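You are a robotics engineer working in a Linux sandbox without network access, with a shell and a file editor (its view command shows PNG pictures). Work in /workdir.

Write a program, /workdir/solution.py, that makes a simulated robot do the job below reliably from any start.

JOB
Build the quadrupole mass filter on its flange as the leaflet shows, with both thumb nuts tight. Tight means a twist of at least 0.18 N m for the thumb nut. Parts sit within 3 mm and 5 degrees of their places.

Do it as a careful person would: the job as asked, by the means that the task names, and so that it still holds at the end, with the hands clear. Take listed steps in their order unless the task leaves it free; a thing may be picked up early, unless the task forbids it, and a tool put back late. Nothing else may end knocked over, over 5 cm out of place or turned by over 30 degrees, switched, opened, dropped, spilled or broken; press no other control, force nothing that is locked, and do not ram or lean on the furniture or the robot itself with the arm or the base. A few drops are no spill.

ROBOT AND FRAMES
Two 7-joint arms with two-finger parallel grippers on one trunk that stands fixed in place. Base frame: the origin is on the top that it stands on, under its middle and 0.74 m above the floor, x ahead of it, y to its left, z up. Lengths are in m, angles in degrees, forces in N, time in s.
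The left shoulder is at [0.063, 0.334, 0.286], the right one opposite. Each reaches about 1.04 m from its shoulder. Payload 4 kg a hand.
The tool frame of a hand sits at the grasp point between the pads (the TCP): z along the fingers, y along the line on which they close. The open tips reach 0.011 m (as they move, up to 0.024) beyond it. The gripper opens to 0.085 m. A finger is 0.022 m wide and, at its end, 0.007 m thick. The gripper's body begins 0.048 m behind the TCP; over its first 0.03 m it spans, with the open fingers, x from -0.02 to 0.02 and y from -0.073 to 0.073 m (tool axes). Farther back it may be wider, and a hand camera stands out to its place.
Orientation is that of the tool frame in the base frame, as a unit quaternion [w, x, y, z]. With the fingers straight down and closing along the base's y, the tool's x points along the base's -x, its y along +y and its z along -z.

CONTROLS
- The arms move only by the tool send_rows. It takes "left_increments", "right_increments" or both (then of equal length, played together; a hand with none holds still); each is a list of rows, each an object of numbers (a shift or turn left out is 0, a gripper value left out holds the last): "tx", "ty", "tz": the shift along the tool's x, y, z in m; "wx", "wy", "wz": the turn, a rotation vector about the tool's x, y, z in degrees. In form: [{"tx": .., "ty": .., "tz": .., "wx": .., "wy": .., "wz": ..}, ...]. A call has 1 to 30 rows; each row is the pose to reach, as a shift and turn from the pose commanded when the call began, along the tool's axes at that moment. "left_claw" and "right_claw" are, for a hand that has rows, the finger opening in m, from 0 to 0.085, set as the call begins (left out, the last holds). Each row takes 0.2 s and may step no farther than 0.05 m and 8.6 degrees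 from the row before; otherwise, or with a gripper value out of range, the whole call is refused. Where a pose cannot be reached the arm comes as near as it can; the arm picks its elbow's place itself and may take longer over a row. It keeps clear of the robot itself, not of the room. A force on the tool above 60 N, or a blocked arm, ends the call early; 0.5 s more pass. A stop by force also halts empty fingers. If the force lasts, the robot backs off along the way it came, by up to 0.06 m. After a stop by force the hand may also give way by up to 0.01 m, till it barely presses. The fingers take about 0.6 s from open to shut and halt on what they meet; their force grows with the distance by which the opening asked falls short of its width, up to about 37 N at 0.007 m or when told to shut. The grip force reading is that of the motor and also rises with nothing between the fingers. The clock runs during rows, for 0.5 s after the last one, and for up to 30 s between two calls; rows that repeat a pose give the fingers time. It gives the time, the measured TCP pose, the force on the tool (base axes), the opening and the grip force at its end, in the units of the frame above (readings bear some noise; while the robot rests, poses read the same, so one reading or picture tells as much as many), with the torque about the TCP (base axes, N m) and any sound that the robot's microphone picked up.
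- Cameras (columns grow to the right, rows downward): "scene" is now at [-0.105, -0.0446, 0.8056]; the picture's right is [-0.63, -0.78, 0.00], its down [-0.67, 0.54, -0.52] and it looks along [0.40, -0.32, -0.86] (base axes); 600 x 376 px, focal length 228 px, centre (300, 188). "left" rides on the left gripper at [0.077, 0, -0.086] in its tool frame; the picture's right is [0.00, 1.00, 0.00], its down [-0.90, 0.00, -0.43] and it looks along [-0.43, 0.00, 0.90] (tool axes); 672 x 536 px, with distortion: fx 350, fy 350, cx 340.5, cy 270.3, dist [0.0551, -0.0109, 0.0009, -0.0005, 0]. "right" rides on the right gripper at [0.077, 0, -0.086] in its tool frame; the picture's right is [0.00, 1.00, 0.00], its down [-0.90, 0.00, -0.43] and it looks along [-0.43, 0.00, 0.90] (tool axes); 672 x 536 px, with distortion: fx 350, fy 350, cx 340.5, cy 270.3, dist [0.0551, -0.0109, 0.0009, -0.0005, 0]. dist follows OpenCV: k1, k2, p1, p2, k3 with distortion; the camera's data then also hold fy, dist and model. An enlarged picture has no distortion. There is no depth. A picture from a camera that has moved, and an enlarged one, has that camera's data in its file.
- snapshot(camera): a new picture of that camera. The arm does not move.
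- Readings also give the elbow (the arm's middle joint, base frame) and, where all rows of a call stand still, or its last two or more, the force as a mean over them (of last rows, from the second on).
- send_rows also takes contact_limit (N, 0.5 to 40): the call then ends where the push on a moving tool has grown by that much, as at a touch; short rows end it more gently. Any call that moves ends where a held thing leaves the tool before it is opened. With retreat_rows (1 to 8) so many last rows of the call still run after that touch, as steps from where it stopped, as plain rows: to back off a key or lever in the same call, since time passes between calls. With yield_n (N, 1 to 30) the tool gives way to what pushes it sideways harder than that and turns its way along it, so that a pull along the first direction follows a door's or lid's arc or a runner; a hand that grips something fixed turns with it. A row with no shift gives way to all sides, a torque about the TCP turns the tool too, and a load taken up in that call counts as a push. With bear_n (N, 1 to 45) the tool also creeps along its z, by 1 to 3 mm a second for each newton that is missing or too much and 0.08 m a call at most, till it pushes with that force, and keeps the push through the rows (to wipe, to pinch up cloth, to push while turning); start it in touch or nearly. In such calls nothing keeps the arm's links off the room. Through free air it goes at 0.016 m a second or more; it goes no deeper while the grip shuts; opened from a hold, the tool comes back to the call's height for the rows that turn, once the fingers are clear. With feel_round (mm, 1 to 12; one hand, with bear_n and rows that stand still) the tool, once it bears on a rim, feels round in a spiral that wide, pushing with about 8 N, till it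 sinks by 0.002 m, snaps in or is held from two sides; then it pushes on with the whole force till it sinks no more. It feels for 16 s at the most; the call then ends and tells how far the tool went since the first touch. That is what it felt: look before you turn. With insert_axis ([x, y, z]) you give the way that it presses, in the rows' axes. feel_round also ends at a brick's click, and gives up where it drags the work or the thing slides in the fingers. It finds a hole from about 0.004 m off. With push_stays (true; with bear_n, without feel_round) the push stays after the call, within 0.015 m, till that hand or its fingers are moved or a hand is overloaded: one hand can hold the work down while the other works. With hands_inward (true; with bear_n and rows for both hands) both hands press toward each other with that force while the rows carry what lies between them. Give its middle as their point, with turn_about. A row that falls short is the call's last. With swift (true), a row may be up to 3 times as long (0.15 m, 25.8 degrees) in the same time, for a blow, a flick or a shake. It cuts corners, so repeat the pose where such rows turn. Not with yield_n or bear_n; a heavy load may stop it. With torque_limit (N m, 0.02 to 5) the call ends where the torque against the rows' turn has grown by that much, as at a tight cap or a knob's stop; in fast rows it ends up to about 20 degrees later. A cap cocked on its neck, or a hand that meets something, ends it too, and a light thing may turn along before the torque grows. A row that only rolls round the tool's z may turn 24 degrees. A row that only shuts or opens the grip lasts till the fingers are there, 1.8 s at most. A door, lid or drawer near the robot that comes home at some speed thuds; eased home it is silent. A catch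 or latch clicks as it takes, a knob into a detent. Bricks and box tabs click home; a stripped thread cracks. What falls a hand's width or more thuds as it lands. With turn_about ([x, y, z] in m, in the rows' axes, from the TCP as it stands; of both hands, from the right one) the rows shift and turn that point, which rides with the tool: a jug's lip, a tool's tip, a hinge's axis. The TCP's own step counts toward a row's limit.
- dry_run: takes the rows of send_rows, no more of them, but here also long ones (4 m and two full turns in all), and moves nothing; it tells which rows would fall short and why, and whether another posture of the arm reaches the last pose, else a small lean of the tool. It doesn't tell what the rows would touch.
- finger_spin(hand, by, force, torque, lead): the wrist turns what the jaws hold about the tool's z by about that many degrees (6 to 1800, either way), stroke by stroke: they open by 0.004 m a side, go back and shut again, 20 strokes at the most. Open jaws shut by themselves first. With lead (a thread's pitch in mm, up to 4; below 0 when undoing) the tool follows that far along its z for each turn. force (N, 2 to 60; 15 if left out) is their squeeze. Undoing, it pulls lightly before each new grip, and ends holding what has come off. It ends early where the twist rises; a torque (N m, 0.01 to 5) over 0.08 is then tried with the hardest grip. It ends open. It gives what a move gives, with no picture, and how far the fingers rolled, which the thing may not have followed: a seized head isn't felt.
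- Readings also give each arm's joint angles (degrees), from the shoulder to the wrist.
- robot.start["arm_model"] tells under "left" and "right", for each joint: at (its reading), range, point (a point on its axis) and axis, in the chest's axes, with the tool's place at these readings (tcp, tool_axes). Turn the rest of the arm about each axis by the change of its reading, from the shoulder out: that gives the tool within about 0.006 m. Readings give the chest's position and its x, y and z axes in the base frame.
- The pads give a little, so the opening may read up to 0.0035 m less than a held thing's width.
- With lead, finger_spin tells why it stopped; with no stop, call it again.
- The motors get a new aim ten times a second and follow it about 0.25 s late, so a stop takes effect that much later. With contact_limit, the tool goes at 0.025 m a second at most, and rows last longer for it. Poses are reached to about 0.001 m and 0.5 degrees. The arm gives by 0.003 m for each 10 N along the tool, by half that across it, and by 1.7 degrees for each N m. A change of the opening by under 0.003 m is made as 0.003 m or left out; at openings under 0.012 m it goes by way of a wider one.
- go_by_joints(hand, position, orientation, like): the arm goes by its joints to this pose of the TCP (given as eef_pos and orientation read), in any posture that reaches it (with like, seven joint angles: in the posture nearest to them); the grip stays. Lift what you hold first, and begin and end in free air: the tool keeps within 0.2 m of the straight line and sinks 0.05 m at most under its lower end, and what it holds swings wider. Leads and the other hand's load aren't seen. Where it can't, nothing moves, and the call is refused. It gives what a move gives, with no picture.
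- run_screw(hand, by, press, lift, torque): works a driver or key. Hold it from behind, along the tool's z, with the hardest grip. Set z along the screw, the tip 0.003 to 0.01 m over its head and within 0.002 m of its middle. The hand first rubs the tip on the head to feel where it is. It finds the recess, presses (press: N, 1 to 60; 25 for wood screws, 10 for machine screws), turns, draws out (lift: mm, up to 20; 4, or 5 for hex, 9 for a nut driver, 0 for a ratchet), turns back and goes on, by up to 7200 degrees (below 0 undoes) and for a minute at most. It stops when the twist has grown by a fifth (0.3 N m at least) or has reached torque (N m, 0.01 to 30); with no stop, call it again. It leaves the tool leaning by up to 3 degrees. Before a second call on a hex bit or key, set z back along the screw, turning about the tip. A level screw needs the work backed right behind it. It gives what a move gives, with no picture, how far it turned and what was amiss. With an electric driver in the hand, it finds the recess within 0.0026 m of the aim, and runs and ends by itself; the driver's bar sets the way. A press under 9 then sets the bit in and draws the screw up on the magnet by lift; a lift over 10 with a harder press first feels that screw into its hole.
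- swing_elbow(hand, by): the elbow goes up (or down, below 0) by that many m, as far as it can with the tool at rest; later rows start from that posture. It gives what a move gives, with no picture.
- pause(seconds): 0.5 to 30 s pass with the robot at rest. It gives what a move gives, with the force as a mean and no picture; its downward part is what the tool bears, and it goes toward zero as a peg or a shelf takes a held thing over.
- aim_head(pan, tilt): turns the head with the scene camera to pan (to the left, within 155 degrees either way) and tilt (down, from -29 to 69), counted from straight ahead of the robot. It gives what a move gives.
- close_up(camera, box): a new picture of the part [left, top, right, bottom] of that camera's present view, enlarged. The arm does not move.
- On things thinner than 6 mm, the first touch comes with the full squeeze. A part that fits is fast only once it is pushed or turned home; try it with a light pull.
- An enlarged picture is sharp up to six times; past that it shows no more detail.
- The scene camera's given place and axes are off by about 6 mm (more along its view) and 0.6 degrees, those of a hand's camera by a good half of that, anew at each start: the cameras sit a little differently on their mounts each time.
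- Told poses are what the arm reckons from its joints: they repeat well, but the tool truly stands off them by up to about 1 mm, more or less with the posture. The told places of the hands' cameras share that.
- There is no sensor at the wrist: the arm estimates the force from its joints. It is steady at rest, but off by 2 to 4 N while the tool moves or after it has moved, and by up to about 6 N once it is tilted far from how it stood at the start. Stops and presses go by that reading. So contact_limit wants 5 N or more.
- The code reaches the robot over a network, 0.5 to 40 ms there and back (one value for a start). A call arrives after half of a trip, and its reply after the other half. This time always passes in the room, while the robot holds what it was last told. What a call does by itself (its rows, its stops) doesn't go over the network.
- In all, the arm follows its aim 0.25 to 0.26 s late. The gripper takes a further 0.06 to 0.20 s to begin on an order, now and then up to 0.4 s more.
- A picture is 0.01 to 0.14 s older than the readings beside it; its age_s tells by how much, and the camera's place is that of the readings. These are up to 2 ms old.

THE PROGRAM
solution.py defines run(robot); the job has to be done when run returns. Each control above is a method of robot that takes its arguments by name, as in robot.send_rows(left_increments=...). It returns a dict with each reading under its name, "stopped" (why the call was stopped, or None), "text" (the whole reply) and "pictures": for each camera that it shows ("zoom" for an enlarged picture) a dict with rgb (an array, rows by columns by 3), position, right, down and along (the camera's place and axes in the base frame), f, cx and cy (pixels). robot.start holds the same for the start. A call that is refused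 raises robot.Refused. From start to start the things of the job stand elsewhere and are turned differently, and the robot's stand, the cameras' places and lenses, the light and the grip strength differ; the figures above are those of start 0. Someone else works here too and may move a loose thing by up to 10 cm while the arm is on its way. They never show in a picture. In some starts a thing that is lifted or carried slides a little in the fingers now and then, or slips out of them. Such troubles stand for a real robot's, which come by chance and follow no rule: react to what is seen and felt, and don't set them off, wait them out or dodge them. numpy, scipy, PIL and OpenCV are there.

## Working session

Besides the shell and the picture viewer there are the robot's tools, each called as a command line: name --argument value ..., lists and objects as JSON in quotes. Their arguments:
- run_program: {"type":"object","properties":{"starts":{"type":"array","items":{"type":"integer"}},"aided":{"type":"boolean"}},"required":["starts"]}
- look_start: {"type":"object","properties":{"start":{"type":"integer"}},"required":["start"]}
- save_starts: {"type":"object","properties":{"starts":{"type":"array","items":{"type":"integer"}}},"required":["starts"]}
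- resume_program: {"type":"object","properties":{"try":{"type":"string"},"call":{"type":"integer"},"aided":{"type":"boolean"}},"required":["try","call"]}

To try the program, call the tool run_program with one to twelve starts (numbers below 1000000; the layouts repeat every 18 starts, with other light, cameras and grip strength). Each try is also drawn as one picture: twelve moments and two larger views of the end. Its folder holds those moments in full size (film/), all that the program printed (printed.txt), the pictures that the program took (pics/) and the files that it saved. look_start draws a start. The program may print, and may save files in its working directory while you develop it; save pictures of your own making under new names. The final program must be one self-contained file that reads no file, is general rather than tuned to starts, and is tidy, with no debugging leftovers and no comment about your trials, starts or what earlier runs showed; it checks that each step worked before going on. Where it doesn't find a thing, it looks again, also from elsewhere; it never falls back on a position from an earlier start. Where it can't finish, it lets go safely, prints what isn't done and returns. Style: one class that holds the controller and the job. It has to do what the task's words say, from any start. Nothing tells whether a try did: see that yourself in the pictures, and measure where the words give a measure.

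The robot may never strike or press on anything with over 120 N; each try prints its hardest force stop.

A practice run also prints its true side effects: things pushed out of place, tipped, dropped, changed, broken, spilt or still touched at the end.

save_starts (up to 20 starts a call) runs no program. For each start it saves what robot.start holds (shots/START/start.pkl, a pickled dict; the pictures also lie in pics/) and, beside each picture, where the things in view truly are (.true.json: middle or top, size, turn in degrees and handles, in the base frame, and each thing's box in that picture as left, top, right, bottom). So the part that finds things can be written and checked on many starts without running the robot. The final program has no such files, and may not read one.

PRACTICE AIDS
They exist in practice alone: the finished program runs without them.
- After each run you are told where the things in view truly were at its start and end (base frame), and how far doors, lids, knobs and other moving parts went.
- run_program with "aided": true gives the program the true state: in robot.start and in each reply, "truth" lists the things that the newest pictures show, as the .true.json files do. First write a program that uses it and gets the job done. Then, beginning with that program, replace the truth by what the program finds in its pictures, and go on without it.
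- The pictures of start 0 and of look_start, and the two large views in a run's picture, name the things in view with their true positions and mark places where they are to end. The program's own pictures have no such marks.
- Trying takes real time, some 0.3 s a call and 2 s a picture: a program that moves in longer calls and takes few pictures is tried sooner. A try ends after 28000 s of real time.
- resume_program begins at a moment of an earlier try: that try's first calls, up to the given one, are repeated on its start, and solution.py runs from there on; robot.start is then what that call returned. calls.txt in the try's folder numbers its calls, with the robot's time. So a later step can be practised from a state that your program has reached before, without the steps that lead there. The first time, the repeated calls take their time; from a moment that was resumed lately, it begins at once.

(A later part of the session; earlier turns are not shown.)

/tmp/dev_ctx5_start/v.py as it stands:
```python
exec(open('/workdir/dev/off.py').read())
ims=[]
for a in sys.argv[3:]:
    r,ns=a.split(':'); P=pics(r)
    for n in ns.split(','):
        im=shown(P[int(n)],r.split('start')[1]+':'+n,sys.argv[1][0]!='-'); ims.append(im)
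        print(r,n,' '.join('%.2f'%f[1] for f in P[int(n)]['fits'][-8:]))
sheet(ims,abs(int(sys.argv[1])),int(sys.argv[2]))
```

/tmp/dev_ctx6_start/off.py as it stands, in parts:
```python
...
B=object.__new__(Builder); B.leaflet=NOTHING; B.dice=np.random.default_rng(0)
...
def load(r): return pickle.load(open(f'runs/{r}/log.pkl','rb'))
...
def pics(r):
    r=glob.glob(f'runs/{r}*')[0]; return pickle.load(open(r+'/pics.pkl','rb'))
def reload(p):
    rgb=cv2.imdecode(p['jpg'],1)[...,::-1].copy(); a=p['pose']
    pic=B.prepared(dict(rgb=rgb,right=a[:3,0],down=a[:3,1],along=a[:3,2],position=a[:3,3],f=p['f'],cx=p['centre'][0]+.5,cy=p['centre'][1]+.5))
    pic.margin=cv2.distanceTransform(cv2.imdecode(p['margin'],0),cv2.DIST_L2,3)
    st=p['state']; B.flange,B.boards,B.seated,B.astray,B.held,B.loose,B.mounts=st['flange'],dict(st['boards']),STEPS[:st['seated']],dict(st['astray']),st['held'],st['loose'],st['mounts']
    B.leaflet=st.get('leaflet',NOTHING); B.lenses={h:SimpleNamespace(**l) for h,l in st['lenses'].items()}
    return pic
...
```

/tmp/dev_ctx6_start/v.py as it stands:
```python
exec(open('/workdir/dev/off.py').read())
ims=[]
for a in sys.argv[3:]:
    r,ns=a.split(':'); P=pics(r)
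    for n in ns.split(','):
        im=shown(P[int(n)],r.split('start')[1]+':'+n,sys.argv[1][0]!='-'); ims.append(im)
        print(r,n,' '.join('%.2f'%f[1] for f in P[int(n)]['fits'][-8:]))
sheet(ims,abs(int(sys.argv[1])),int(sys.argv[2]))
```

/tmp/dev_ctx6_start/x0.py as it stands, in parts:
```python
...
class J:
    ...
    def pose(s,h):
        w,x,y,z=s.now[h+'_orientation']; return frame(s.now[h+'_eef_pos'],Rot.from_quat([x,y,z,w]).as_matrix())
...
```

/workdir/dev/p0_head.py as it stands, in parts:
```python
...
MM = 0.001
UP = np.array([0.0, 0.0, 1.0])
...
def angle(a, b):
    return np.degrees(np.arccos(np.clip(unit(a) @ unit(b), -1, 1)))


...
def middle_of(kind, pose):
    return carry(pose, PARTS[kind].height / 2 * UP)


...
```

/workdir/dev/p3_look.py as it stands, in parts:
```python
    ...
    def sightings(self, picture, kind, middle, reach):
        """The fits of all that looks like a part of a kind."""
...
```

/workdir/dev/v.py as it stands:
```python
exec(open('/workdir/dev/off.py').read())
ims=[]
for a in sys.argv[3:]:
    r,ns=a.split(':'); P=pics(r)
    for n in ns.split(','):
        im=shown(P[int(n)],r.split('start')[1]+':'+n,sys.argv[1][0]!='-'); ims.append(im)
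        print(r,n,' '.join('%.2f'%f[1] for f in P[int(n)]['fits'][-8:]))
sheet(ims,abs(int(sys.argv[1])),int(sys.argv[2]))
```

View /workdir/view/a.png

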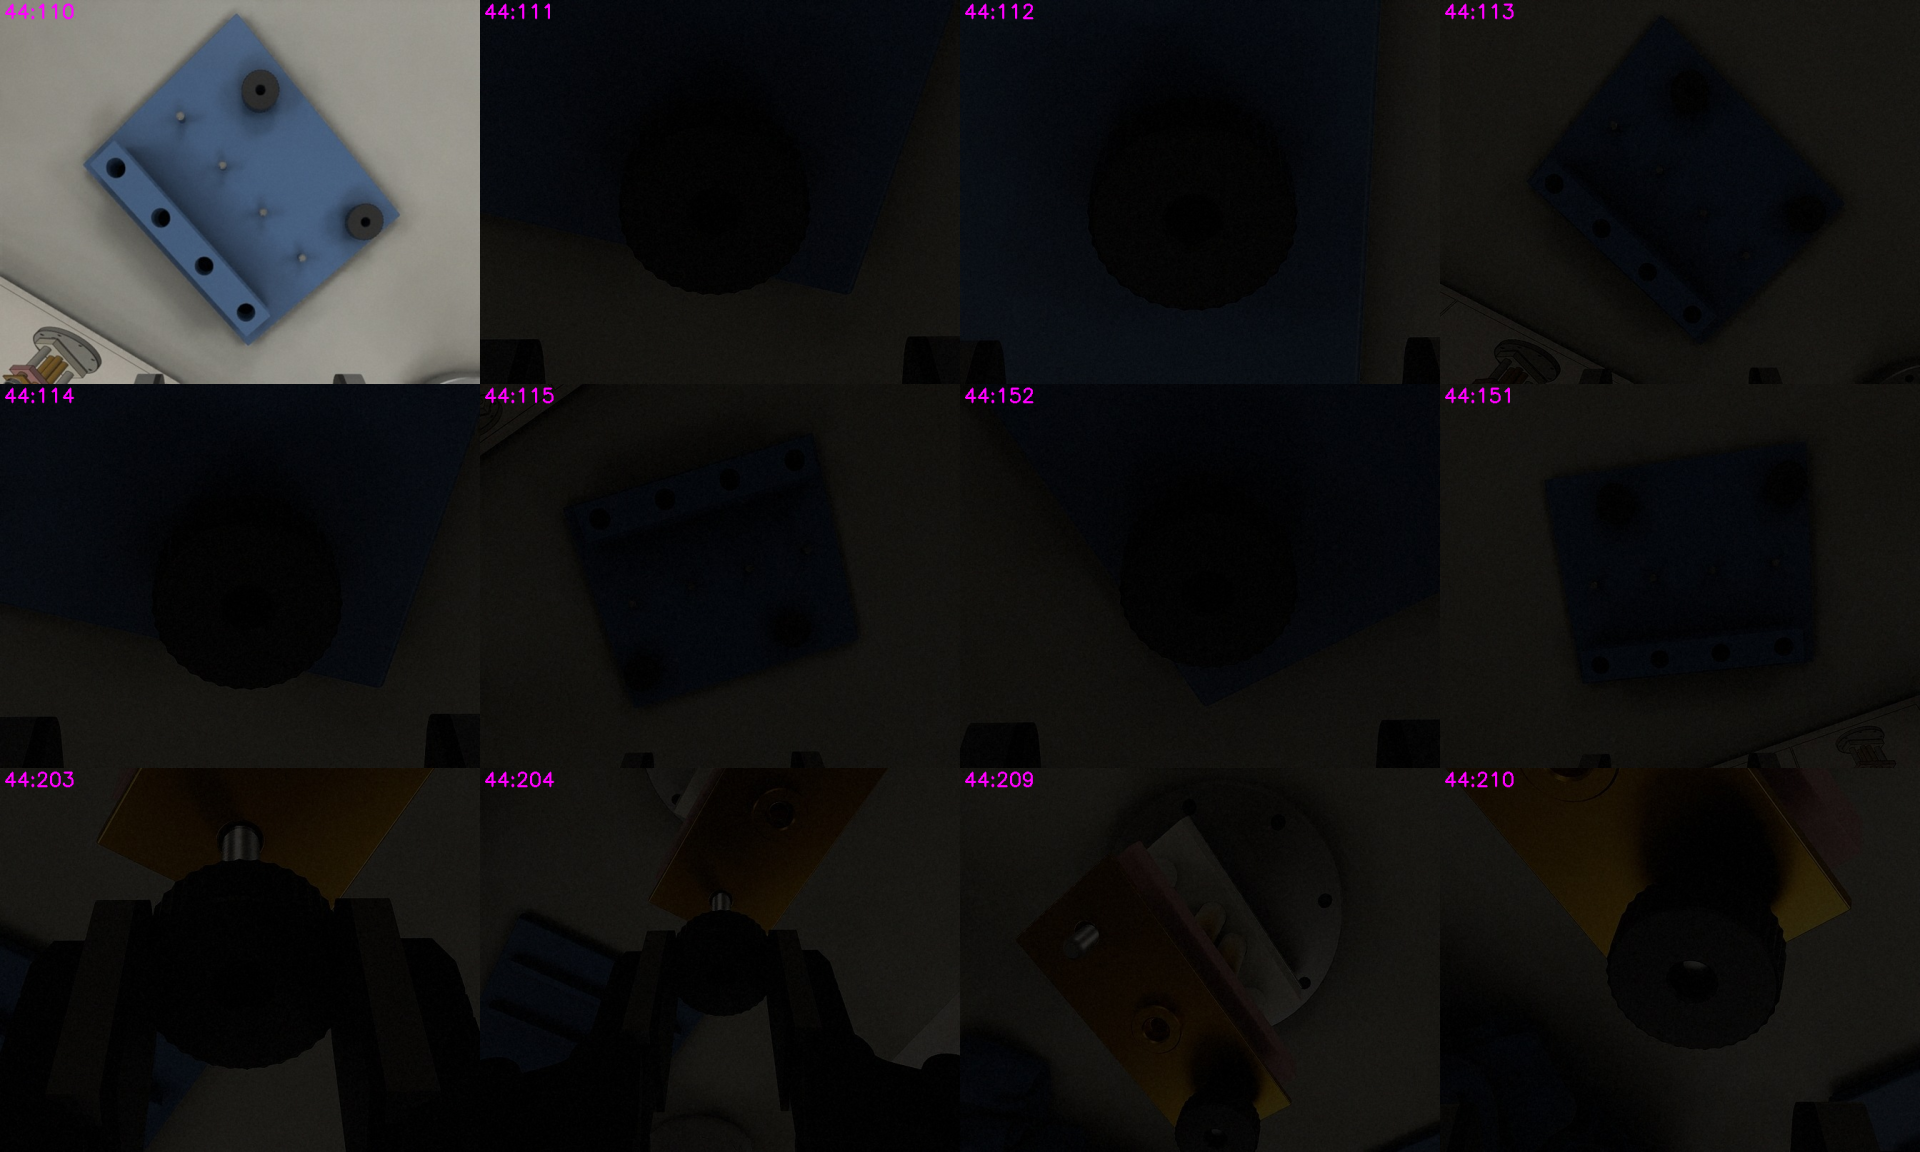

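```bash
cd /workdir && cat > /tmp/b1.py <<'E'
import pickle,cv2,glob,sys,numpy as np
for r in sorted(glob.glob('/workdir/runs/0[23][0-9]_start*/pics.pkl')):
    try: P=pickle.load(open(r,'rb'))
    except Exception as e: continue
    w=[(p['hand'][0],int(p['time']),int(np.percentile(cv2.imdecode(p['jpg'],cv2.IMREAD_REDUCED_COLOR_8),70))) for p in P]
    v=np.array([x[2] for x in w])
    if not len(v): continue
    dark=(v<50).sum()
    if dark>3 or '036_start44' in r:
        print(r.split('/')[-2],len(v),'median',np.median(v),'dark',dark)
        print('   ',' '.join('%s%d:%d'%x for x in w if '036_start44' in r and x[1]>480)[:3000])
E
python3 /tmp/b1.py; ls runs | wc -l
```

```text
036_start44 234 median 19.0 dark 180
    r485:18 r485:16 r489:19 r489:20 r493:20 l503:92 l512:157 l519:140 l522:129 l531:130 l538:155 l538:136 l542:141 r551:15 r553:15 r557:20 r561:16 r565:17 r567:18 r579:17 r587:21 r599:13 r604:13 r607:20 r619:20 r631:17 r634:10 r639:21 r646:19 r654:19 r657:19 r662:17 r666:20 r677:18 r686:24 r691:16 r704:20 r708:19 r715:22 r723:21 r728:16 r740:16 r746:21 r756:17 r761:11 r767:13 r770:17 r778:17 r792:14 r796:15 l814:147 l826:138 l827:130 r837:18 r852:13 r863:21 r876:12 r881:16 r892:24 r904:20 r917:12 r922:21 r930:21 r944:13 r949:21 r961:23 r971:21 r984:14 r985:13 r990:22 r994:24 r997:21 r1007:17 r1015:19 r1020:22 r1028:21 r1034:22 r1037:20 r1043:16 r1049:15 r1064:8 r1069:11 r1074:24 r1079:18 r1090:14 r1104:9 r1108:11 r1115:16 r1119:20 r1123:18 r1133:17 r1149:8 l1163:133 l1171:142 l1182:106 l1184:104 l1186:156 l1191:104 l1192:108 l1194:139 l1200:139 l1206:111 l1209:125 r1218:11 r1227:21 r1229:18 r1229:18 r1232:16 r1232:16 r1237:11 r1237:18 r1245:18 r1245:18 r1442:16 r1442:15 r1446:19 r1446:19 r1448:19 r1448:21 r1451:21 r1463:14 r1474:18 r1475:16 r1475:20 r1481:10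 r1481:18 r1488:17 r1488:15 r1686:17 r1686:14 r1689:19 r1689:18 r1693:19 r1693:17 r1716:17 r1716:15
131
```

View /workdir/runs/036_start44/film.png

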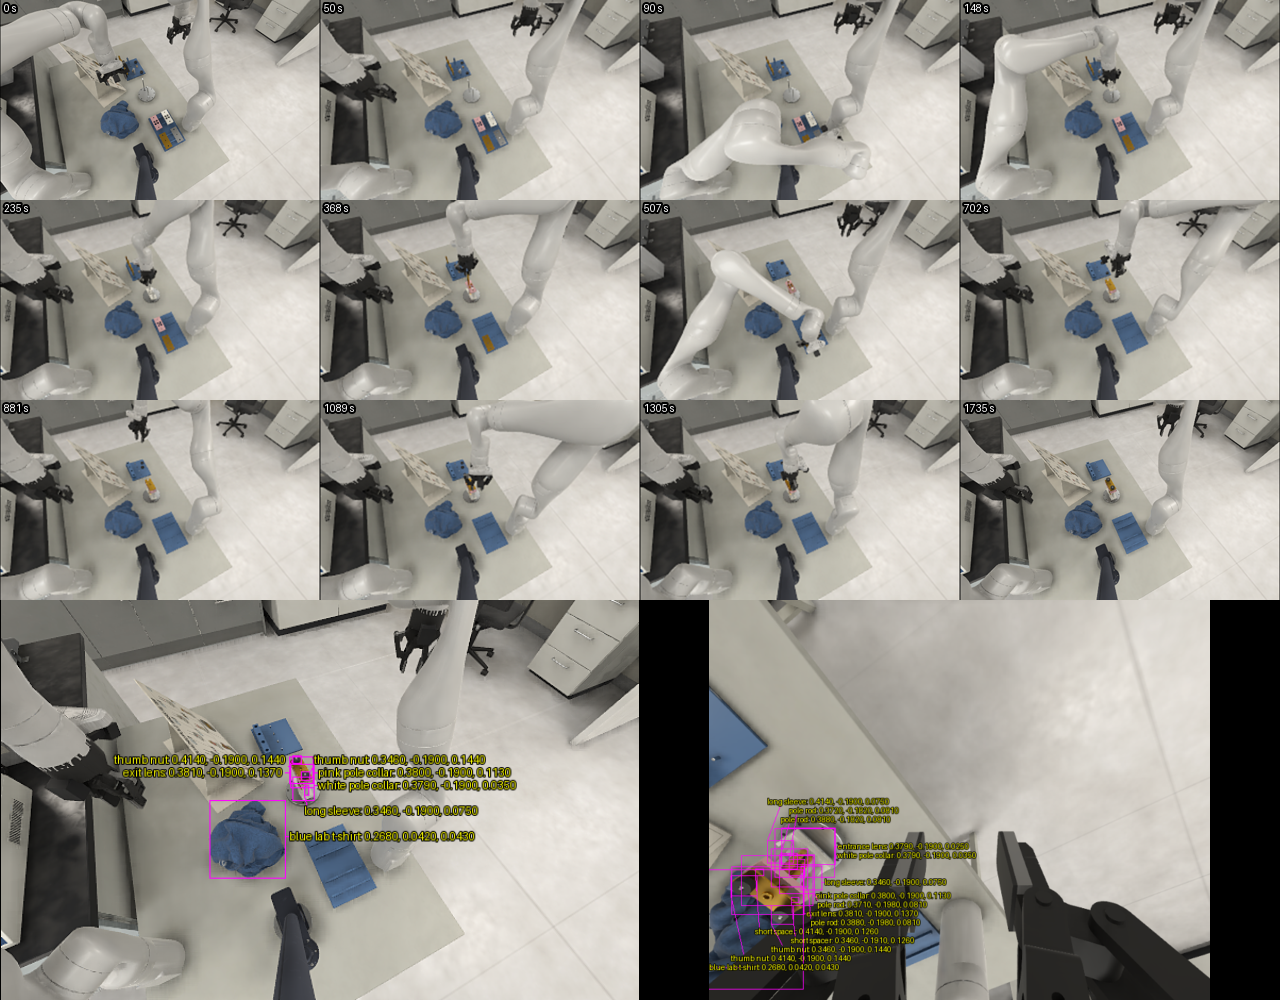

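```bash
cd /workdir && cat > /tmp/b2.py <<'E'
import pickle,cv2,glob,sys,numpy as np
P=pickle.load(open('/workdir/runs/036_start44/pics.pkl','rb'))
print(' '.join('%s%d:%d'%(p['hand'][0],int(p['time']),int(np.percentile(cv2.imdecode(p['jpg'],cv2.IMREAD_REDUCED_COLOR_8),70))) for p in P[:40]))
seen={}
for r in sorted(glob.glob('/workdir/runs/0[23][0-9]_start*/pics.pkl')):
    s=r.split('/')[-2].split('start')[1]
    if s in seen: continue
    try: P=pickle.load(open(r,'rb'))
    except Exception as e: continue
    o=[]
    for h in 'rl':
        v=[np.percentile(cv2.imdecode(p['jpg'],cv2.IMREAD_REDUCED_COLOR_8),70) for p in P if p['hand'][0]==h][:4]
        o.append(int(np.median(v)) if v else -1)
    seen[s]=o
print(seen)
E
python3 /tmp/b2.py; ls shots | tr '\n' ' '
```

```text
r30:19 r30:18 r36:19 r40:17 r44:23 l53:141 l53:137 l59:153 l63:152 l68:151 l72:130 l77:146 l89:91 l98:145 l100:139 l101:138 l105:141 l108:129 l121:145 l121:132 l124:146 l130:137 l139:134 l140:135 l144:144 l148:143 l160:134 l160:150 l163:132 r173:13 r182:21 r184:22 r187:21 r191:20 r202:22 r202:18 r206:20 r210:10 r220:22 r221:18
{'0': [173, 225], '1': [144, 142], '13': [147, 156], '16': [162, 168], '5': [153, 147], '6': [137, 125], '10': [139, 144], '11': [160, 156], '12': [157, 152], '14': [161, 162], '15': [144, 163], '17': [178, 163], '2': [137, 132], '3': [152, 132], '4': [158, 164], '7': [157, 142], '8': [157, 154], '9': [155, 183], '18': [189, 168], '19': [146, 153], '20': [171, 154], '21': [157, 147], '22': [160, 159], '23': [152, 154], '24': [154, 135], '25': [163, 156], '26': [173, 154], '27': [159, 180], '28': [170, 162], '29': [158, 136], '30': [173, 162], '31': [156, 167], '32': [152, 156], '33': [173, 149], '34': [167, 168], '35': [171, 154], '36': [130, 137], '37': [128, 132], '38': [157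, 156], '39': [165, 159], '40': [135, 142], '41': [162, 156], '100': [174, 153], '101': [154, 140], '102': [146, 138], '103': [159, 159], '104': [150, 144], '105': [155, 150], '106': [204, 161], '107': [160, 158], '108': [137, 148], '109': [150, 154], '110': [156, 152], '111': [145, 184], '112': [155, 164], '113': [150, 161], '114': [138, 149], '115': [131, 137], '116': [175, 157], '117': [165, 173], '42': [139, 139], '43': [162, 167], '44': [18, 146], '45': [135, 145], '46': [168, 160], '47': [149, 151], '48': [156, 147], '49': [145, 144], '50': [195, 145], '51': [147, 141], '52': [144, 151], '53': [142, 137]}
0 1 10 11 12 13 14 15 16 17 2 3 4 5 6 7 8 9 
```

save_starts --starts '[44,1000,1001,1002,1003,1004,1005,1006,1007,1008,1009,1010,1011,1012,1013,1014,1015,1016,1017,1018]'

```text
shots/44: start.pkl, pics/000_scene.true.json, pics/000_right.true.json, pics/000_left.true.json
shots/1000: start.pkl, pics/000_scene.true.json, pics/000_right.true.json, pics/000_left.true.json
shots/1001: start.pkl, pics/000_scene.true.json, pics/000_right.true.json, pics/000_left.true.json
shots/1002: start.pkl, pics/000_scene.true.json, pics/000_right.true.json, pics/000_left.true.json
shots/1003: start.pkl, pics/000_scene.true.json, pics/000_right.true.json, pics/000_left.true.json
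shots/1004: start.pkl, pics/000_scene.true.json, pics/000_right.true.json, pics/000_left.true.json
shots/1005: start.pkl, pics/000_scene.true.json, pics/000_right.true.json, pics/000_left.true.json
shots/1006: start.pkl, pics/000_scene.true.json, pics/000_right.true.json, pics/000_left.true.json
shots/1007: start.pkl, pics/000_scene.true.json, pics/000_right.true.json, pics/000_left.true.json
shots/1008: start.pkl, pics/000_scene.true.json, pics/000_right.true.json, pics/000_left.true.json
shots/1009: start.pkl, pics/000_scene.true.json, pics/000_right.true.json, pics/000_left.true.json
shots/1010: start.pkl, pics/000_scene.true.json, pics/000_right.true.json, pics/000_left.true.json
shots/1011: start.pkl, pics/000_scene.true.json, pics/000_right.true.json, pics/000_left.true.json
shots/1012: start.pkl, pics/000_scene.true.json, pics/000_right.true.json, pics/000_left.true.json
shots/1013: start.pkl, pics/000_scene.true.json, pics/000_right.true.json, pics/000_left.true.json
shots/1014: start.pkl, pics/000_scene.true.json, pics/000_right.true.json, pics/000_left.true.json
shots/1015: start.pkl, pics/000_scene.true.json, pics/000_right.true.json, pics/000_left.true.json
shots/1016: start.pkl, pics/000_scene.true.json, pics/000_right.true.json, pics/000_left.true.json
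shots/1017: start.pkl, pics/000_scene.true.json, pics/000_right.true.json, pics/000_left.true.json
shots/1018: start.pkl, pics/000_scene.true.json, pics/000_right.true.json, pics/000_left.true.json
```

```bash
cd /workdir && cat > /tmp/b3.py <<'E'
import pickle,cv2,glob,sys,numpy as np
rows=[]
for f in sorted(glob.glob('/workdir/shots/*/start.pkl'),key=lambda f:int(f.split('/')[-2])):
    s=int(f.split('/')[-2]); d=pickle.load(open(f,'rb'))
    if len(sys.argv)>1 and s<int(sys.argv[1]): continue
    o=[]
    for c in ('scene','left','right'):
        im=d['pictures'][c]['rgb'].astype(np.float32); g=im.mean(2)
        noise=np.median(np.abs(g-cv2.GaussianBlur(g,(0,0),1.5)))*1.5
        sharp=np.percentile(np.abs(cv2.Laplacian(cv2.GaussianBlur(g,(0,0),.6),-1)),99.7)/np.percentile(g,70)
        w=np.percentile(im.reshape(-1,3),70,axis=0)
        o.append('%3d n%.1f s%.2f rg%+.2f rb%+.2f sat%2d'%(w.mean(),noise,sharp,np.log(w[0]/w[1]),np.log(w[0]/w[2]),100*(im.max(2)>252).mean()))
    print('%4d'%s,' | '.join(o))
E
python3 /tmp/b3.py
```

```text
   0 196 n2.6 s0.35 rg+0.01 rb+0.03 sat 0 | 254 n0.8 s0.21 rg+0.00 rb+0.00 sat63 | 219 n2.0 s0.24 rg+0.03 rb+0.07 sat 1
   1 169 n1.5 s0.42 rg-0.04 rb-0.09 sat 0 | 175 n1.0 s0.34 rg-0.03 rb-0.06 sat 0 | 169 n0.8 s0.31 rg-0.07 rb-0.15 sat 0
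   2 180 n1.4 s0.59 rg-0.04 rb-0.04 sat 0 | 181 n2.2 s0.38 rg+0.02 rb+0.08 sat 0 | 179 n0.7 s0.12 rg+0.00 rb+0.01 sat 0
   3 191 n1.3 s0.58 rg+0.02 rb+0.02 sat 0 | 143 n2.2 s0.21 rg-0.06 rb-0.07 sat 0 | 175 n1.1 s0.24 rg-0.03 rb-0.08 sat 0
   4 185 n1.1 s0.36 rg-0.02 rb-0.05 sat 0 | 182 n1.1 s0.30 rg+0.03 rb+0.07 sat 0 | 194 n1.9 s0.24 rg-0.04 rb-0.08 sat 0
   5 203 n1.1 s0.31 rg+0.00 rb+0.01 sat 1 | 171 n1.9 s0.29 rg+0.02 rb+0.12 sat 0 | 177 n1.2 s0.12 rg+0.01 rb+0.06 sat 0
   6 188 n1.8 s0.46 rg+0.01 rb+0.03 sat 0 | 152 n1.3 s0.48 rg+0.00 rb+0.04 sat 0 | 179 n2.0 s0.20 rg+0.02 rb+0.04 sat 0
   7 204 n1.8 s0.29 rg+0.09 rb+0.15 sat 2 | 171 n1.8 s0.21 rg+0.01 rb+0.06 sat 0 | 180 n0.9 s0.13 rg-0.03 rb-0.04 sat 0
   8 174 n1.1 s0.35 rg+0.02 rb+0.04 sat 0 | 173 n0.9 s0.36 rg-0.02 rb+0.04 sat 0 | 196 n1.6 s0.17 rg+0.03 rb+0.05 sat 0
   9 202 n1.3 s0.48 rg+0.03 rb+0.08 sat 1 | 217 n0.8 s0.30 rg+0.03 rb+0.14 sat 3 | 184 n2.0 s0.18 rg+0.03 rb+0.08 sat 0
  10 178 n2.5 s0.41 rg-0.02 rb-0.02 sat 0 | 164 n1.6 s0.39 rg+0.02 rb+0.10 sat 0 | 157 n2.0 s0.22 rg+0.04 rb+0.08 sat 0
  11 193 n2.1 s0.41 rg-0.05 rb-0.08 sat 0 | 196 n1.6 s0.37 rg-0.03 rb-0.04 sat 0 | 198 n1.0 s0.31 rg-0.04 rb-0.07 sat 0
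  12 184 n2.1 s0.51 rg+0.02 rb+0.08 sat 0 | 190 n1.2 s0.34 rg+0.00 rb+0.08 sat 0 | 189 n1.2 s0.18 rg-0.02 rb-0.01 sat 0
  13 188 n1.3 s0.55 rg+0.01 rb+0.06 sat 0 | 173 n1.6 s0.25 rg+0.01 rb+0.09 sat 0 | 175 n1.6 s0.15 rg-0.01 rb+0.02 sat 0
  14 196 n1.0 s0.32 rg-0.08 rb-0.07 sat 0 | 201 n1.1 s0.24 rg-0.04 rb+0.02 sat 0 | 196 n0.9 s0.19 rg+0.00 rb+0.02 sat 0
  15 175 n2.7 s0.64 rg+0.00 rb+0.02 sat 0 | 205 n0.9 s0.45 rg+0.06 rb+0.15 sat12 | 188 n1.5 s0.22 rg+0.00 rb+0.02 sat 0
  16 194 n2.0 s0.52 rg-0.07 rb-0.11 sat 0 | 204 n2.4 s0.23 rg-0.05 rb-0.04 sat 0 | 201 n1.1 s0.20 rg-0.04 rb-0.06 sat 0
  17 208 n1.5 s0.47 rg-0.01 rb+0.00 sat13 | 185 n1.7 s0.29 rg-0.01 rb+0.04 sat 0 | 207 n0.8 s0.17 rg-0.01 rb-0.03 sat 0
  44 182 n1.7 s0.56 rg-0.02 rb-0.01 sat 0 | 168 n1.4 s0.21 rg+0.02 rb+0.07 sat 0 |  22 n1.6 s0.46 rg+0.09 rb+0.18 sat 0
1000 190 n1.1 s0.36 rg-0.01 rb-0.01 sat 0 | 176 n1.1 s0.34 rg+0.02 rb+0.07 sat 0 | 192 n1.8 s0.26 rg+0.01 rb+0.01 sat 0
1001 190 n1.2 s0.48 rg-0.01 rb-0.04 sat 0 | 160 n1.6 s0.25 rg+0.00 rb-0.03 sat 0 | 184 n1.0 s0.34 rg+0.01 rb-0.02 sat 0
1002 189 n1.6 s0.56 rg-0.02 rb-0.01 sat 0 | 201 n2.1 s0.27 rg-0.02 rb+0.00 sat 0 | 173 n1.6 s0.21 rg+0.00 rb+0.00 sat 0
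1003 197 n2.6 s0.32 rg+0.01 rb+0.01 sat 0 | 216 n2.0 s0.20 rg+0.05 rb+0.09 sat 0 | 184 n1.7 s0.11 rg+0.02 rb-0.01 sat 0
1004 172 n1.3 s0.47 rg-0.02 rb-0.01 sat 0 | 193 n1.8 s0.39 rg-0.02 rb+0.00 sat 0 | 171 n1.8 s0.26 rg-0.02 rb-0.01 sat 0
1005 191 n1.4 s0.56 rg-0.04 rb-0.06 sat 0 | 177 n2.0 s0.15 rg-0.02 rb+0.01 sat 0 | 175 n0.8 s0.16 rg+0.00 rb-0.02 sat 0
1006 207 n2.2 s0.53 rg-0.01 rb+0.04 sat 0 | 190 n1.0 s0.39 rg+0.04 rb+0.13 sat 0 | 177 n0.6 s0.14 rg+0.03 rb+0.09 sat 0
1007 192 n2.0 s0.47 rg+0.03 rb+0.09 sat 0 | 172 n1.7 s0.25 rg+0.04 rb+0.13 sat 0 | 167 n2.1 s0.16 rg+0.04 rb+0.08 sat 0
1008 213 n1.5 s0.54 rg-0.04 rb-0.04 sat 0 | 198 n1.6 s0.18 rg+0.00 rb+0.07 sat 0 | 204 n0.7 s0.14 rg+0.07 rb+0.14 sat 0
1009 185 n1.4 s0.54 rg+0.01 rb+0.02 sat 0 | 156 n1.1 s0.29 rg-0.03 rb-0.05 sat 0 | 195 n1.7 s0.20 rg-0.10 rb-0.17 sat 0
1010 187 n1.3 s0.42 rg+0.02 rb+0.08 sat 0 | 192 n2.2 s0.44 rg-0.01 rb+0.07 sat 0 | 199 n0.8 s0.24 rg-0.00 rb+0.03 sat 0
1011 206 n2.4 s0.29 rg+0.02 rb+0.01 sat 0 | 229 n1.0 s0.32 rg+0.03 rb+0.08 sat21 | 174 n1.5 s0.28 rg+0.03 rb+0.03 sat 0
1012 171 n1.6 s0.33 rg-0.03 rb-0.06 sat 0 | 195 n1.1 s0.20 rg-0.03 rb-0.02 sat 0 | 178 n1.2 s0.23 rg-0.02 rb-0.05 sat 0
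1013 182 n1.5 s0.41 rg-0.02 rb-0.02 sat 0 | 153 n1.8 s0.19 rg-0.03 rb+0.01 sat 0 | 198 n0.8 s0.31 rg-0.05 rb-0.03 sat 0
1014 178 n2.2 s0.47 rg+0.00 rb+0.01 sat 0 | 163 n1.7 s0.26 rg-0.01 rb+0.01 sat 0 | 197 n2.3 s0.20 rg-0.02 rb-0.03 sat 0
1015 202 n1.4 s0.48 rg+0.02 rb+0.08 sat 0 | 182 n0.9 s0.43 rg+0.03 rb+0.08 sat 0 | 186 n0.8 s0.31 rg+0.05 rb+0.10 sat 0
1016 186 n1.1 s0.37 rg+0.02 rb+0.01 sat 0 | 140 n0.9 s0.22 rg+0.03 rb+0.05 sat 0 | 164 n0.7 s0.18 rg-0.02 rb-0.06 sat 0
1017 170 n1.2 s0.60 rg+0.02 rb+0.05 sat 0 | 172 n2.5 s0.16 rg+0.02 rb+0.08 sat 0 | 187 n2.1 s0.17 rg+0.02 rb+0.05 sat 0
1018 179 n1.3 s0.48 rg-0.01 rb-0.03 sat 0 | 171 n0.9 s0.31 rg-0.01 rb-0.01 sat 0 | 186 n1.6 s0.22 rg-0.02 rb-0.07 sat 0
```

save_starts --starts '[1019,1020,1021,1022,1023,1024,1025,1026,1027,1028,1029,1030,1031,1032,1033,1034,1035,1036,1037,1038]'

```text
shots/1019: start.pkl, pics/000_scene.true.json, pics/000_right.true.json, pics/000_left.true.json
shots/1020: start.pkl, pics/000_scene.true.json, pics/000_right.true.json, pics/000_left.true.json
shots/1021: start.pkl, pics/000_scene.true.json, pics/000_right.true.json, pics/000_left.true.json
shots/1022: start.pkl, pics/000_scene.true.json, pics/000_right.true.json, pics/000_left.true.json
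shots/1023: start.pkl, pics/000_scene.true.json, pics/000_right.true.json, pics/000_left.true.json
shots/1024: start.pkl, pics/000_scene.true.json, pics/000_right.true.json, pics/000_left.true.json
shots/1025: start.pkl, pics/000_scene.true.json, pics/000_right.true.json, pics/000_left.true.json
shots/1026: start.pkl, pics/000_scene.true.json, pics/000_right.true.json, pics/000_left.true.json
shots/1027: start.pkl, pics/000_scene.true.json, pics/000_right.true.json, pics/000_left.true.json
shots/1028: start.pkl, pics/000_scene.true.json, pics/000_right.true.json, pics/000_left.true.json
shots/1029: start.pkl, pics/000_scene.true.json, pics/000_right.true.json, pics/000_left.true.json
shots/1030: start.pkl, pics/000_scene.true.json, pics/000_right.true.json, pics/000_left.true.json
shots/1031: start.pkl, pics/000_scene.true.json, pics/000_right.true.json, pics/000_left.true.json
shots/1032: start.pkl, pics/000_scene.true.json, pics/000_right.true.json, pics/000_left.true.json
shots/1033: start.pkl, pics/000_scene.true.json, pics/000_right.true.json, pics/000_left.true.json
shots/1034: start.pkl, pics/000_scene.true.json, pics/000_right.true.json, pics/000_left.true.json
shots/1035: start.pkl, pics/000_scene.true.json, pics/000_right.true.json, pics/000_left.true.json
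shots/1036: start.pkl, pics/000_scene.true.json, pics/000_right.true.json, pics/000_left.true.json
shots/1037: start.pkl, pics/000_scene.true.json, pics/000_right.true.json, pics/000_left.true.json
shots/1038: start.pkl, pics/000_scene.true.json, pics/000_right.true.json, pics/000_left.true.json
```

save_starts --starts '[1039,1040,1041,1042,1043,1044,1045,1046,1047,1048,1049,1050,1051,1052,1053,1054,1055,1056,1057,1058]'

```text
shots/1039: start.pkl, pics/000_scene.true.json, pics/000_right.true.json, pics/000_left.true.json
shots/1040: start.pkl, pics/000_scene.true.json, pics/000_right.true.json, pics/000_left.true.json
shots/1041: start.pkl, pics/000_scene.true.json, pics/000_right.true.json, pics/000_left.true.json
shots/1042: start.pkl, pics/000_scene.true.json, pics/000_right.true.json, pics/000_left.true.json
shots/1043: start.pkl, pics/000_scene.true.json, pics/000_right.true.json, pics/000_left.true.json
shots/1044: start.pkl, pics/000_scene.true.json, pics/000_right.true.json, pics/000_left.true.json
shots/1045: start.pkl, pics/000_scene.true.json, pics/000_right.true.json, pics/000_left.true.json
shots/1046: start.pkl, pics/000_scene.true.json, pics/000_right.true.json, pics/000_left.true.json
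shots/1047: start.pkl, pics/000_scene.true.json, pics/000_right.true.json, pics/000_left.true.json
shots/1048: start.pkl, pics/000_scene.true.json, pics/000_right.true.json, pics/000_left.true.json
shots/1049: start.pkl, pics/000_scene.true.json, pics/000_right.true.json, pics/000_left.true.json
shots/1050: start.pkl, pics/000_scene.true.json, pics/000_right.true.json, pics/000_left.true.json
shots/1051: start.pkl, pics/000_scene.true.json, pics/000_right.true.json, pics/000_left.true.json
shots/1052: start.pkl, pics/000_scene.true.json, pics/000_right.true.json, pics/000_left.true.json
shots/1053: start.pkl, pics/000_scene.true.json, pics/000_right.true.json, pics/000_left.true.json
shots/1054: start.pkl, pics/000_scene.true.json, pics/000_right.true.json, pics/000_left.true.json
shots/1055: start.pkl, pics/000_scene.true.json, pics/000_right.true.json, pics/000_left.true.json
shots/1056: start.pkl, pics/000_scene.true.json, pics/000_right.true.json, pics/000_left.true.json
shots/1057: start.pkl, pics/000_scene.true.json, pics/000_right.true.json, pics/000_left.true.json
shots/1058: start.pkl, pics/000_scene.true.json, pics/000_right.true.json, pics/000_left.true.json
```

save_starts --starts '[1059,1060,1061,1062,1063,1064,1065,1066,1067,1068,1069,1070,1071,1072,1073,1074,1075,1076,1077,1078]'

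```text
shots/1059: start.pkl, pics/000_scene.true.json, pics/000_right.true.json, pics/000_left.true.json
shots/1060: start.pkl, pics/000_scene.true.json, pics/000_right.true.json, pics/000_left.true.json
shots/1061: start.pkl, pics/000_scene.true.json, pics/000_right.true.json, pics/000_left.true.json
shots/1062: start.pkl, pics/000_scene.true.json, pics/000_right.true.json, pics/000_left.true.json
shots/1063: start.pkl, pics/000_scene.true.json, pics/000_right.true.json, pics/000_left.true.json
shots/1064: start.pkl, pics/000_scene.true.json, pics/000_right.true.json, pics/000_left.true.json
shots/1065: start.pkl, pics/000_scene.true.json, pics/000_right.true.json, pics/000_left.true.json
shots/1066: start.pkl, pics/000_scene.true.json, pics/000_right.true.json, pics/000_left.true.json
shots/1067: start.pkl, pics/000_scene.true.json, pics/000_right.true.json, pics/000_left.true.json
shots/1068: start.pkl, pics/000_scene.true.json, pics/000_right.true.json, pics/000_left.true.json
shots/1069: start.pkl, pics/000_scene.true.json, pics/000_right.true.json, pics/000_left.true.json
shots/1070: start.pkl, pics/000_scene.true.json, pics/000_right.true.json, pics/000_left.true.json
shots/1071: start.pkl, pics/000_scene.true.json, pics/000_right.true.json, pics/000_left.true.json
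shots/1072: start.pkl, pics/000_scene.true.json, pics/000_right.true.json, pics/000_left.true.json
shots/1073: start.pkl, pics/000_scene.true.json, pics/000_right.true.json, pics/000_left.true.json
shots/1074: start.pkl, pics/000_scene.true.json, pics/000_right.true.json, pics/000_left.true.json
shots/1075: start.pkl, pics/000_scene.true.json, pics/000_right.true.json, pics/000_left.true.json
shots/1076: start.pkl, pics/000_scene.true.json, pics/000_right.true.json, pics/000_left.true.json
shots/1077: start.pkl, pics/000_scene.true.json, pics/000_right.true.json, pics/000_left.true.json
shots/1078: start.pkl, pics/000_scene.true.json, pics/000_right.true.json, pics/000_left.true.json
```

save_starts --starts '[1079,1080,1081,1082,1083,1084,1085,1086,1087,1088,1089,1090,1091,1092,1093,1094,1095,1096,1097,1098]'

```text
shots/1079: start.pkl, pics/000_scene.true.json, pics/000_right.true.json, pics/000_left.true.json
shots/1080: start.pkl, pics/000_scene.true.json, pics/000_right.true.json, pics/000_left.true.json
shots/1081: start.pkl, pics/000_scene.true.json, pics/000_right.true.json, pics/000_left.true.json
shots/1082: start.pkl, pics/000_scene.true.json, pics/000_right.true.json, pics/000_left.true.json
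shots/1083: start.pkl, pics/000_scene.true.json, pics/000_right.true.json, pics/000_left.true.json
shots/1084: start.pkl, pics/000_scene.true.json, pics/000_right.true.json, pics/000_left.true.json
shots/1085: start.pkl, pics/000_scene.true.json, pics/000_right.true.json, pics/000_left.true.json
shots/1086: start.pkl, pics/000_scene.true.json, pics/000_right.true.json, pics/000_left.true.json
shots/1087: start.pkl, pics/000_scene.true.json, pics/000_right.true.json, pics/000_left.true.json
shots/1088: start.pkl, pics/000_scene.true.json, pics/000_right.true.json, pics/000_left.true.json
shots/1089: start.pkl, pics/000_scene.true.json, pics/000_right.true.json, pics/000_left.true.json
shots/1090: start.pkl, pics/000_scene.true.json, pics/000_right.true.json, pics/000_left.true.json
shots/1091: start.pkl, pics/000_scene.true.json, pics/000_right.true.json, pics/000_left.true.json
shots/1092: start.pkl, pics/000_scene.true.json, pics/000_right.true.json, pics/000_left.true.json
shots/1093: start.pkl, pics/000_scene.true.json, pics/000_right.true.json, pics/000_left.true.json
shots/1094: start.pkl, pics/000_scene.true.json, pics/000_right.true.json, pics/000_left.true.json
shots/1095: start.pkl, pics/000_scene.true.json, pics/000_right.true.json, pics/000_left.true.json
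shots/1096: start.pkl, pics/000_scene.true.json, pics/000_right.true.json, pics/000_left.true.json
shots/1097: start.pkl, pics/000_scene.true.json, pics/000_right.true.json, pics/000_left.true.json
shots/1098: start.pkl, pics/000_scene.true.json, pics/000_right.true.json, pics/000_left.true.json
```

save_starts --starts '[1099,1100,1101,1102,1103,1104,1105,1106,1107,1108,1109,1110,1111,1112,1113,1114,1115,1116,1117,1118]'

```text
shots/1099: start.pkl, pics/000_scene.true.json, pics/000_right.true.json, pics/000_left.true.json
shots/1100: start.pkl, pics/000_scene.true.json, pics/000_right.true.json, pics/000_left.true.json
shots/1101: start.pkl, pics/000_scene.true.json, pics/000_right.true.json, pics/000_left.true.json
shots/1102: start.pkl, pics/000_scene.true.json, pics/000_right.true.json, pics/000_left.true.json
shots/1103: start.pkl, pics/000_scene.true.json, pics/000_right.true.json, pics/000_left.true.json
shots/1104: start.pkl, pics/000_scene.true.json, pics/000_right.true.json, pics/000_left.true.json
shots/1105: start.pkl, pics/000_scene.true.json, pics/000_right.true.json, pics/000_left.true.json
shots/1106: start.pkl, pics/000_scene.true.json, pics/000_right.true.json, pics/000_left.true.json
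shots/1107: start.pkl, pics/000_scene.true.json, pics/000_right.true.json, pics/000_left.true.json
shots/1108: start.pkl, pics/000_scene.true.json, pics/000_right.true.json, pics/000_left.true.json
shots/1109: start.pkl, pics/000_scene.true.json, pics/000_right.true.json, pics/000_left.true.json
shots/1110: start.pkl, pics/000_scene.true.json, pics/000_right.true.json, pics/000_left.true.json
shots/1111: start.pkl, pics/000_scene.true.json, pics/000_right.true.json, pics/000_left.true.json
shots/1112: start.pkl, pics/000_scene.true.json, pics/000_right.true.json, pics/000_left.true.json
shots/1113: start.pkl, pics/000_scene.true.json, pics/000_right.true.json, pics/000_left.true.json
shots/1114: start.pkl, pics/000_scene.true.json, pics/000_right.true.json, pics/000_left.true.json
shots/1115: start.pkl, pics/000_scene.true.json, pics/000_right.true.json, pics/000_left.true.json
shots/1116: start.pkl, pics/000_scene.true.json, pics/000_right.true.json, pics/000_left.true.json
shots/1117: start.pkl, pics/000_scene.true.json, pics/000_right.true.json, pics/000_left.true.json
shots/1118: start.pkl, pics/000_scene.true.json, pics/000_right.true.json, pics/000_left.true.json
```

```bash
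cd /workdir && cat > /tmp/b4.py <<'E'
import pickle,cv2,glob,sys,numpy as np
rows=[]
for f in sorted(glob.glob('/workdir/shots/*/start.pkl'),key=lambda f:int(f.split('/')[-2])):
    s=int(f.split('/')[-2]); d=pickle.load(open(f,'rb'))
    for c in ('scene','left','right'):
        im=d['pictures'][c]['rgb'].astype(np.float32); g=im.mean(2)
        noise=np.median(np.abs(g-cv2.GaussianBlur(g,(0,0),1.5)))*1.5
        sharp=np.percentile(np.abs(cv2.Laplacian(cv2.GaussianBlur(g,(0,0),.6),-1)),99.7)/np.percentile(g,70)
        w=np.percentile(im.reshape(-1,3),70,axis=0)
        rows.append((s,c,w.mean(),noise,sharp,np.log(w[0]/w[1]),np.log(w[0]/w[2]),100*(im.max(2)>252).mean()))
a=np.array([r[2:] for r in rows]); print(len(a)); print(np.percentile(a,[0,1,5,50,95,99,100],axis=0).round(2))
for r in rows:
    if r[2]<135 or r[3]>3 or r[4]<0.1 or abs(r[5])>.12 or abs(r[6])>.2 or r[7]>25: print(r[0],r[1],np.round(r[2:],2))
E
python3 /tmp/b4.py
```

```text
414
[[ 2.2000e+01  4.3000e-01  1.1000e-01 -1.3000e-01 -1.9000e-01  0.0000e+00]
 [ 1.4551e+02  6.5000e-01  1.2000e-01 -9.0000e-02 -1.2000e-01  0.0000e+00]
 [ 1.5788e+02  7.5000e-01  1.4000e-01 -5.0000e-02 -8.0000e-02  0.0000e+00]
 [ 1.8433e+02  1.4600e+00  3.0000e-01  0.0000e+00  2.0000e-02  1.0000e-02]
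 [ 2.1178e+02  2.3600e+00  5.6000e-01  5.0000e-02  1.2000e-01  2.1000e+00]
 [ 2.2912e+02  2.6600e+00  6.8000e-01  9.0000e-02  1.5000e-01  1.3820e+01]
 [ 2.5500e+02  2.7600e+00  7.6000e-01  1.2000e-01  2.0000e-01  7.6270e+01]]
0 left [2.5467e+02 8.4000e-01 2.1000e-01 0.0000e+00 0.0000e+00 6.3180e+01]
44 right [22.    1.58  0.46  0.09  0.18  0.  ]
1073 right [1.8233e+02 6.5000e-01 2.3000e-01 1.2000e-01 2.0000e-01 2.0000e-02]
1077 left [255.     0.43   0.28   0.     0.    76.27]
1099 left [2.4667e+02 1.6200e+00 2.8000e-01 0.0000e+00 6.0000e-02 2.9250e+01]
1115 scene [ 1.8667e+02  1.6500e+00  3.8000e-01 -1.3000e-01 -1.9000e-01  0.0000e+00]
```

```bash
cd /workdir && cat > /tmp/b5.py <<'E'
import pickle,cv2,numpy as np
ims=[]
for s,c in ((0,'left'),(1077,'left'),(1099,'left'),(44,'right'),(44,'left'),(1011,'left')):
    im=pickle.load(open(f'/workdir/shots/{s}/start.pkl','rb'))['pictures'][c]['rgb'][...,::-1].copy()
    cv2.putText(im,f'{s} {c}',(5,25),0,.9,(255,0,255),2); ims.append(cv2.resize(im,(504,402)))
cv2.imwrite('/workdir/view/a.png',np.vstack([np.hstack(ims[:3]),np.hstack(ims[3:])]))
E
python3 /tmp/b5.py; ls runs/036_start44/pics | head -5; ls runs/036_start44/pics | wc -l
```

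```text
000_left.json
000_left.png
000_right.json
000_right.png
000_scene.json
490
```

View /workdir/view/a.png

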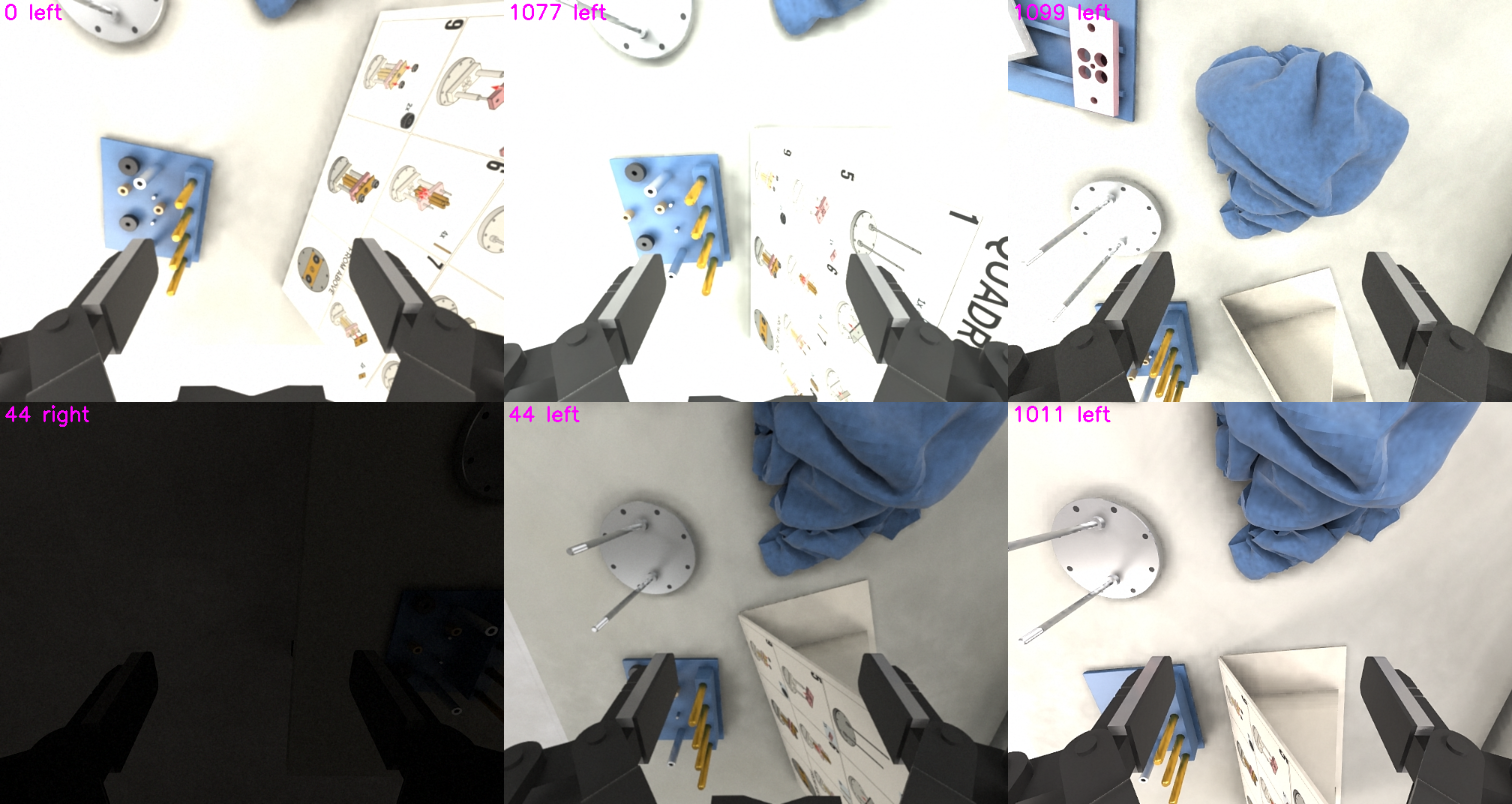

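```bash
cd /workdir && cat > /tmp/u1.py <<'E'
exec(open('/workdir/dev/off.py').read())
P=pics('036_start53')
for n,place in ((139,(469,-310)),(140,(404,-213)),(142,(637,-208)),(143,(465,-302)),(145,(540,-320)),(146,(466,-307)),(149,(466,-308)),(183,(469,-310)),(187,(540,-320)),(191,(466,-308))):
    pic=reload(P[n]); t=time.time()
    f=list(B.sightings(pic,'nut',np.r_[np.array(place)*MM,.03],.18))
    print(n,'%.0fs'%(time.time()-t),'; '.join('%s t%.0f s%.2f e%.0f%s'%((middle_of('nut',o.pose)*1e3).astype(int),angle(o.pose[:3,2],UP),o.support,o.evidence,'*'*int(norm(middle_of('nut',o.pose)[:2]-(.466,-.308))<.01)) for o in sorted(f,key=lambda o:-o.evidence)))
E
python3 /tmp/u1.py; python3 dev/v.py -3 600 036_start53:139,143,146,183,145,191
```

```text
139 8s [ 465 -307   23] t84 s0.66 e26*; [ 435 -202   28] t90 s0.50 e7; [ 432 -216   29] t93 s0.46 e5
140 7s [ 465 -308   12] t90 s0.69 e23*; [ 354 -189  150] t83 s0.43 e5
142 3s [ 464 -302   14] t106 s0.53 e12*
143 5s [ 469 -309   13] t85 s0.57 e20*; [ 432 -219   48] t94 s0.52 e11
145 8s [ 466 -307   12] t89 s0.80 e32*; [ 435 -221   33] t106 s0.57 e18; [ 444 -195   18] t97 s0.42 e5; [ 435 -211   14] t104 s0.39 e3; [ 428 -226   14] t106 s0.41 e2
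146 8s [ 392 -213   30] t75 s0.64 e15; [ 435 -209   49] t87 s0.50 e10
149 9s [ 438 -201   28] t90 s0.50 e11; [ 439 -192   29] t84 s0.39 e3; [ 407 -223   52] t68 s0.37 e3
183 7s [ 465 -307   19] t83 s0.70 e29*; [ 469 -309   18] t83 s0.56 e18*; [ 434 -211   49] t87 s0.40 e16; [ 439 -188   12] t91 s0.39 e6; [ 432 -215   29] t92 s0.46 e6
187 8s [ 436 -215   31] t108 s0.55 e13; [ 445 -196   12] t90 s0.42 e4; [ 436 -222   31] t108 s0.44 e2
191 9s [ 465 -307   19] t83 s0.67 e27*; [ 472 -310   13] t83 s0.57 e19*; [ 431 -216   29] t91 s0.52 e11; [ 412 -223   52] t67 s0.45 e6; [ 436 -196   35] t72 s0.38 e4; [ 434 -202   29] t90 s0.45 e4
036_start53 139 0.00 0.00 0.24 0.00 0.13 0.00 0.20 0.18
036_start53 143 0.19 0.19 0.17 0.22 0.15 0.19 0.12 0.18
036_start53 146 0.18 0.13 0.10 0.26 0.25 0.22 0.20 0.23
036_start53 183 0.26 0.16 0.19 0.33 0.23 0.29 0.35 0.28
036_start53 145 0.28 0.13 0.13 0.29 0.24 0.17 0.16 0.30
036_start53 191 0.26 0.27 0.29 0.40 0.27 0.21 0.42 0.57
```

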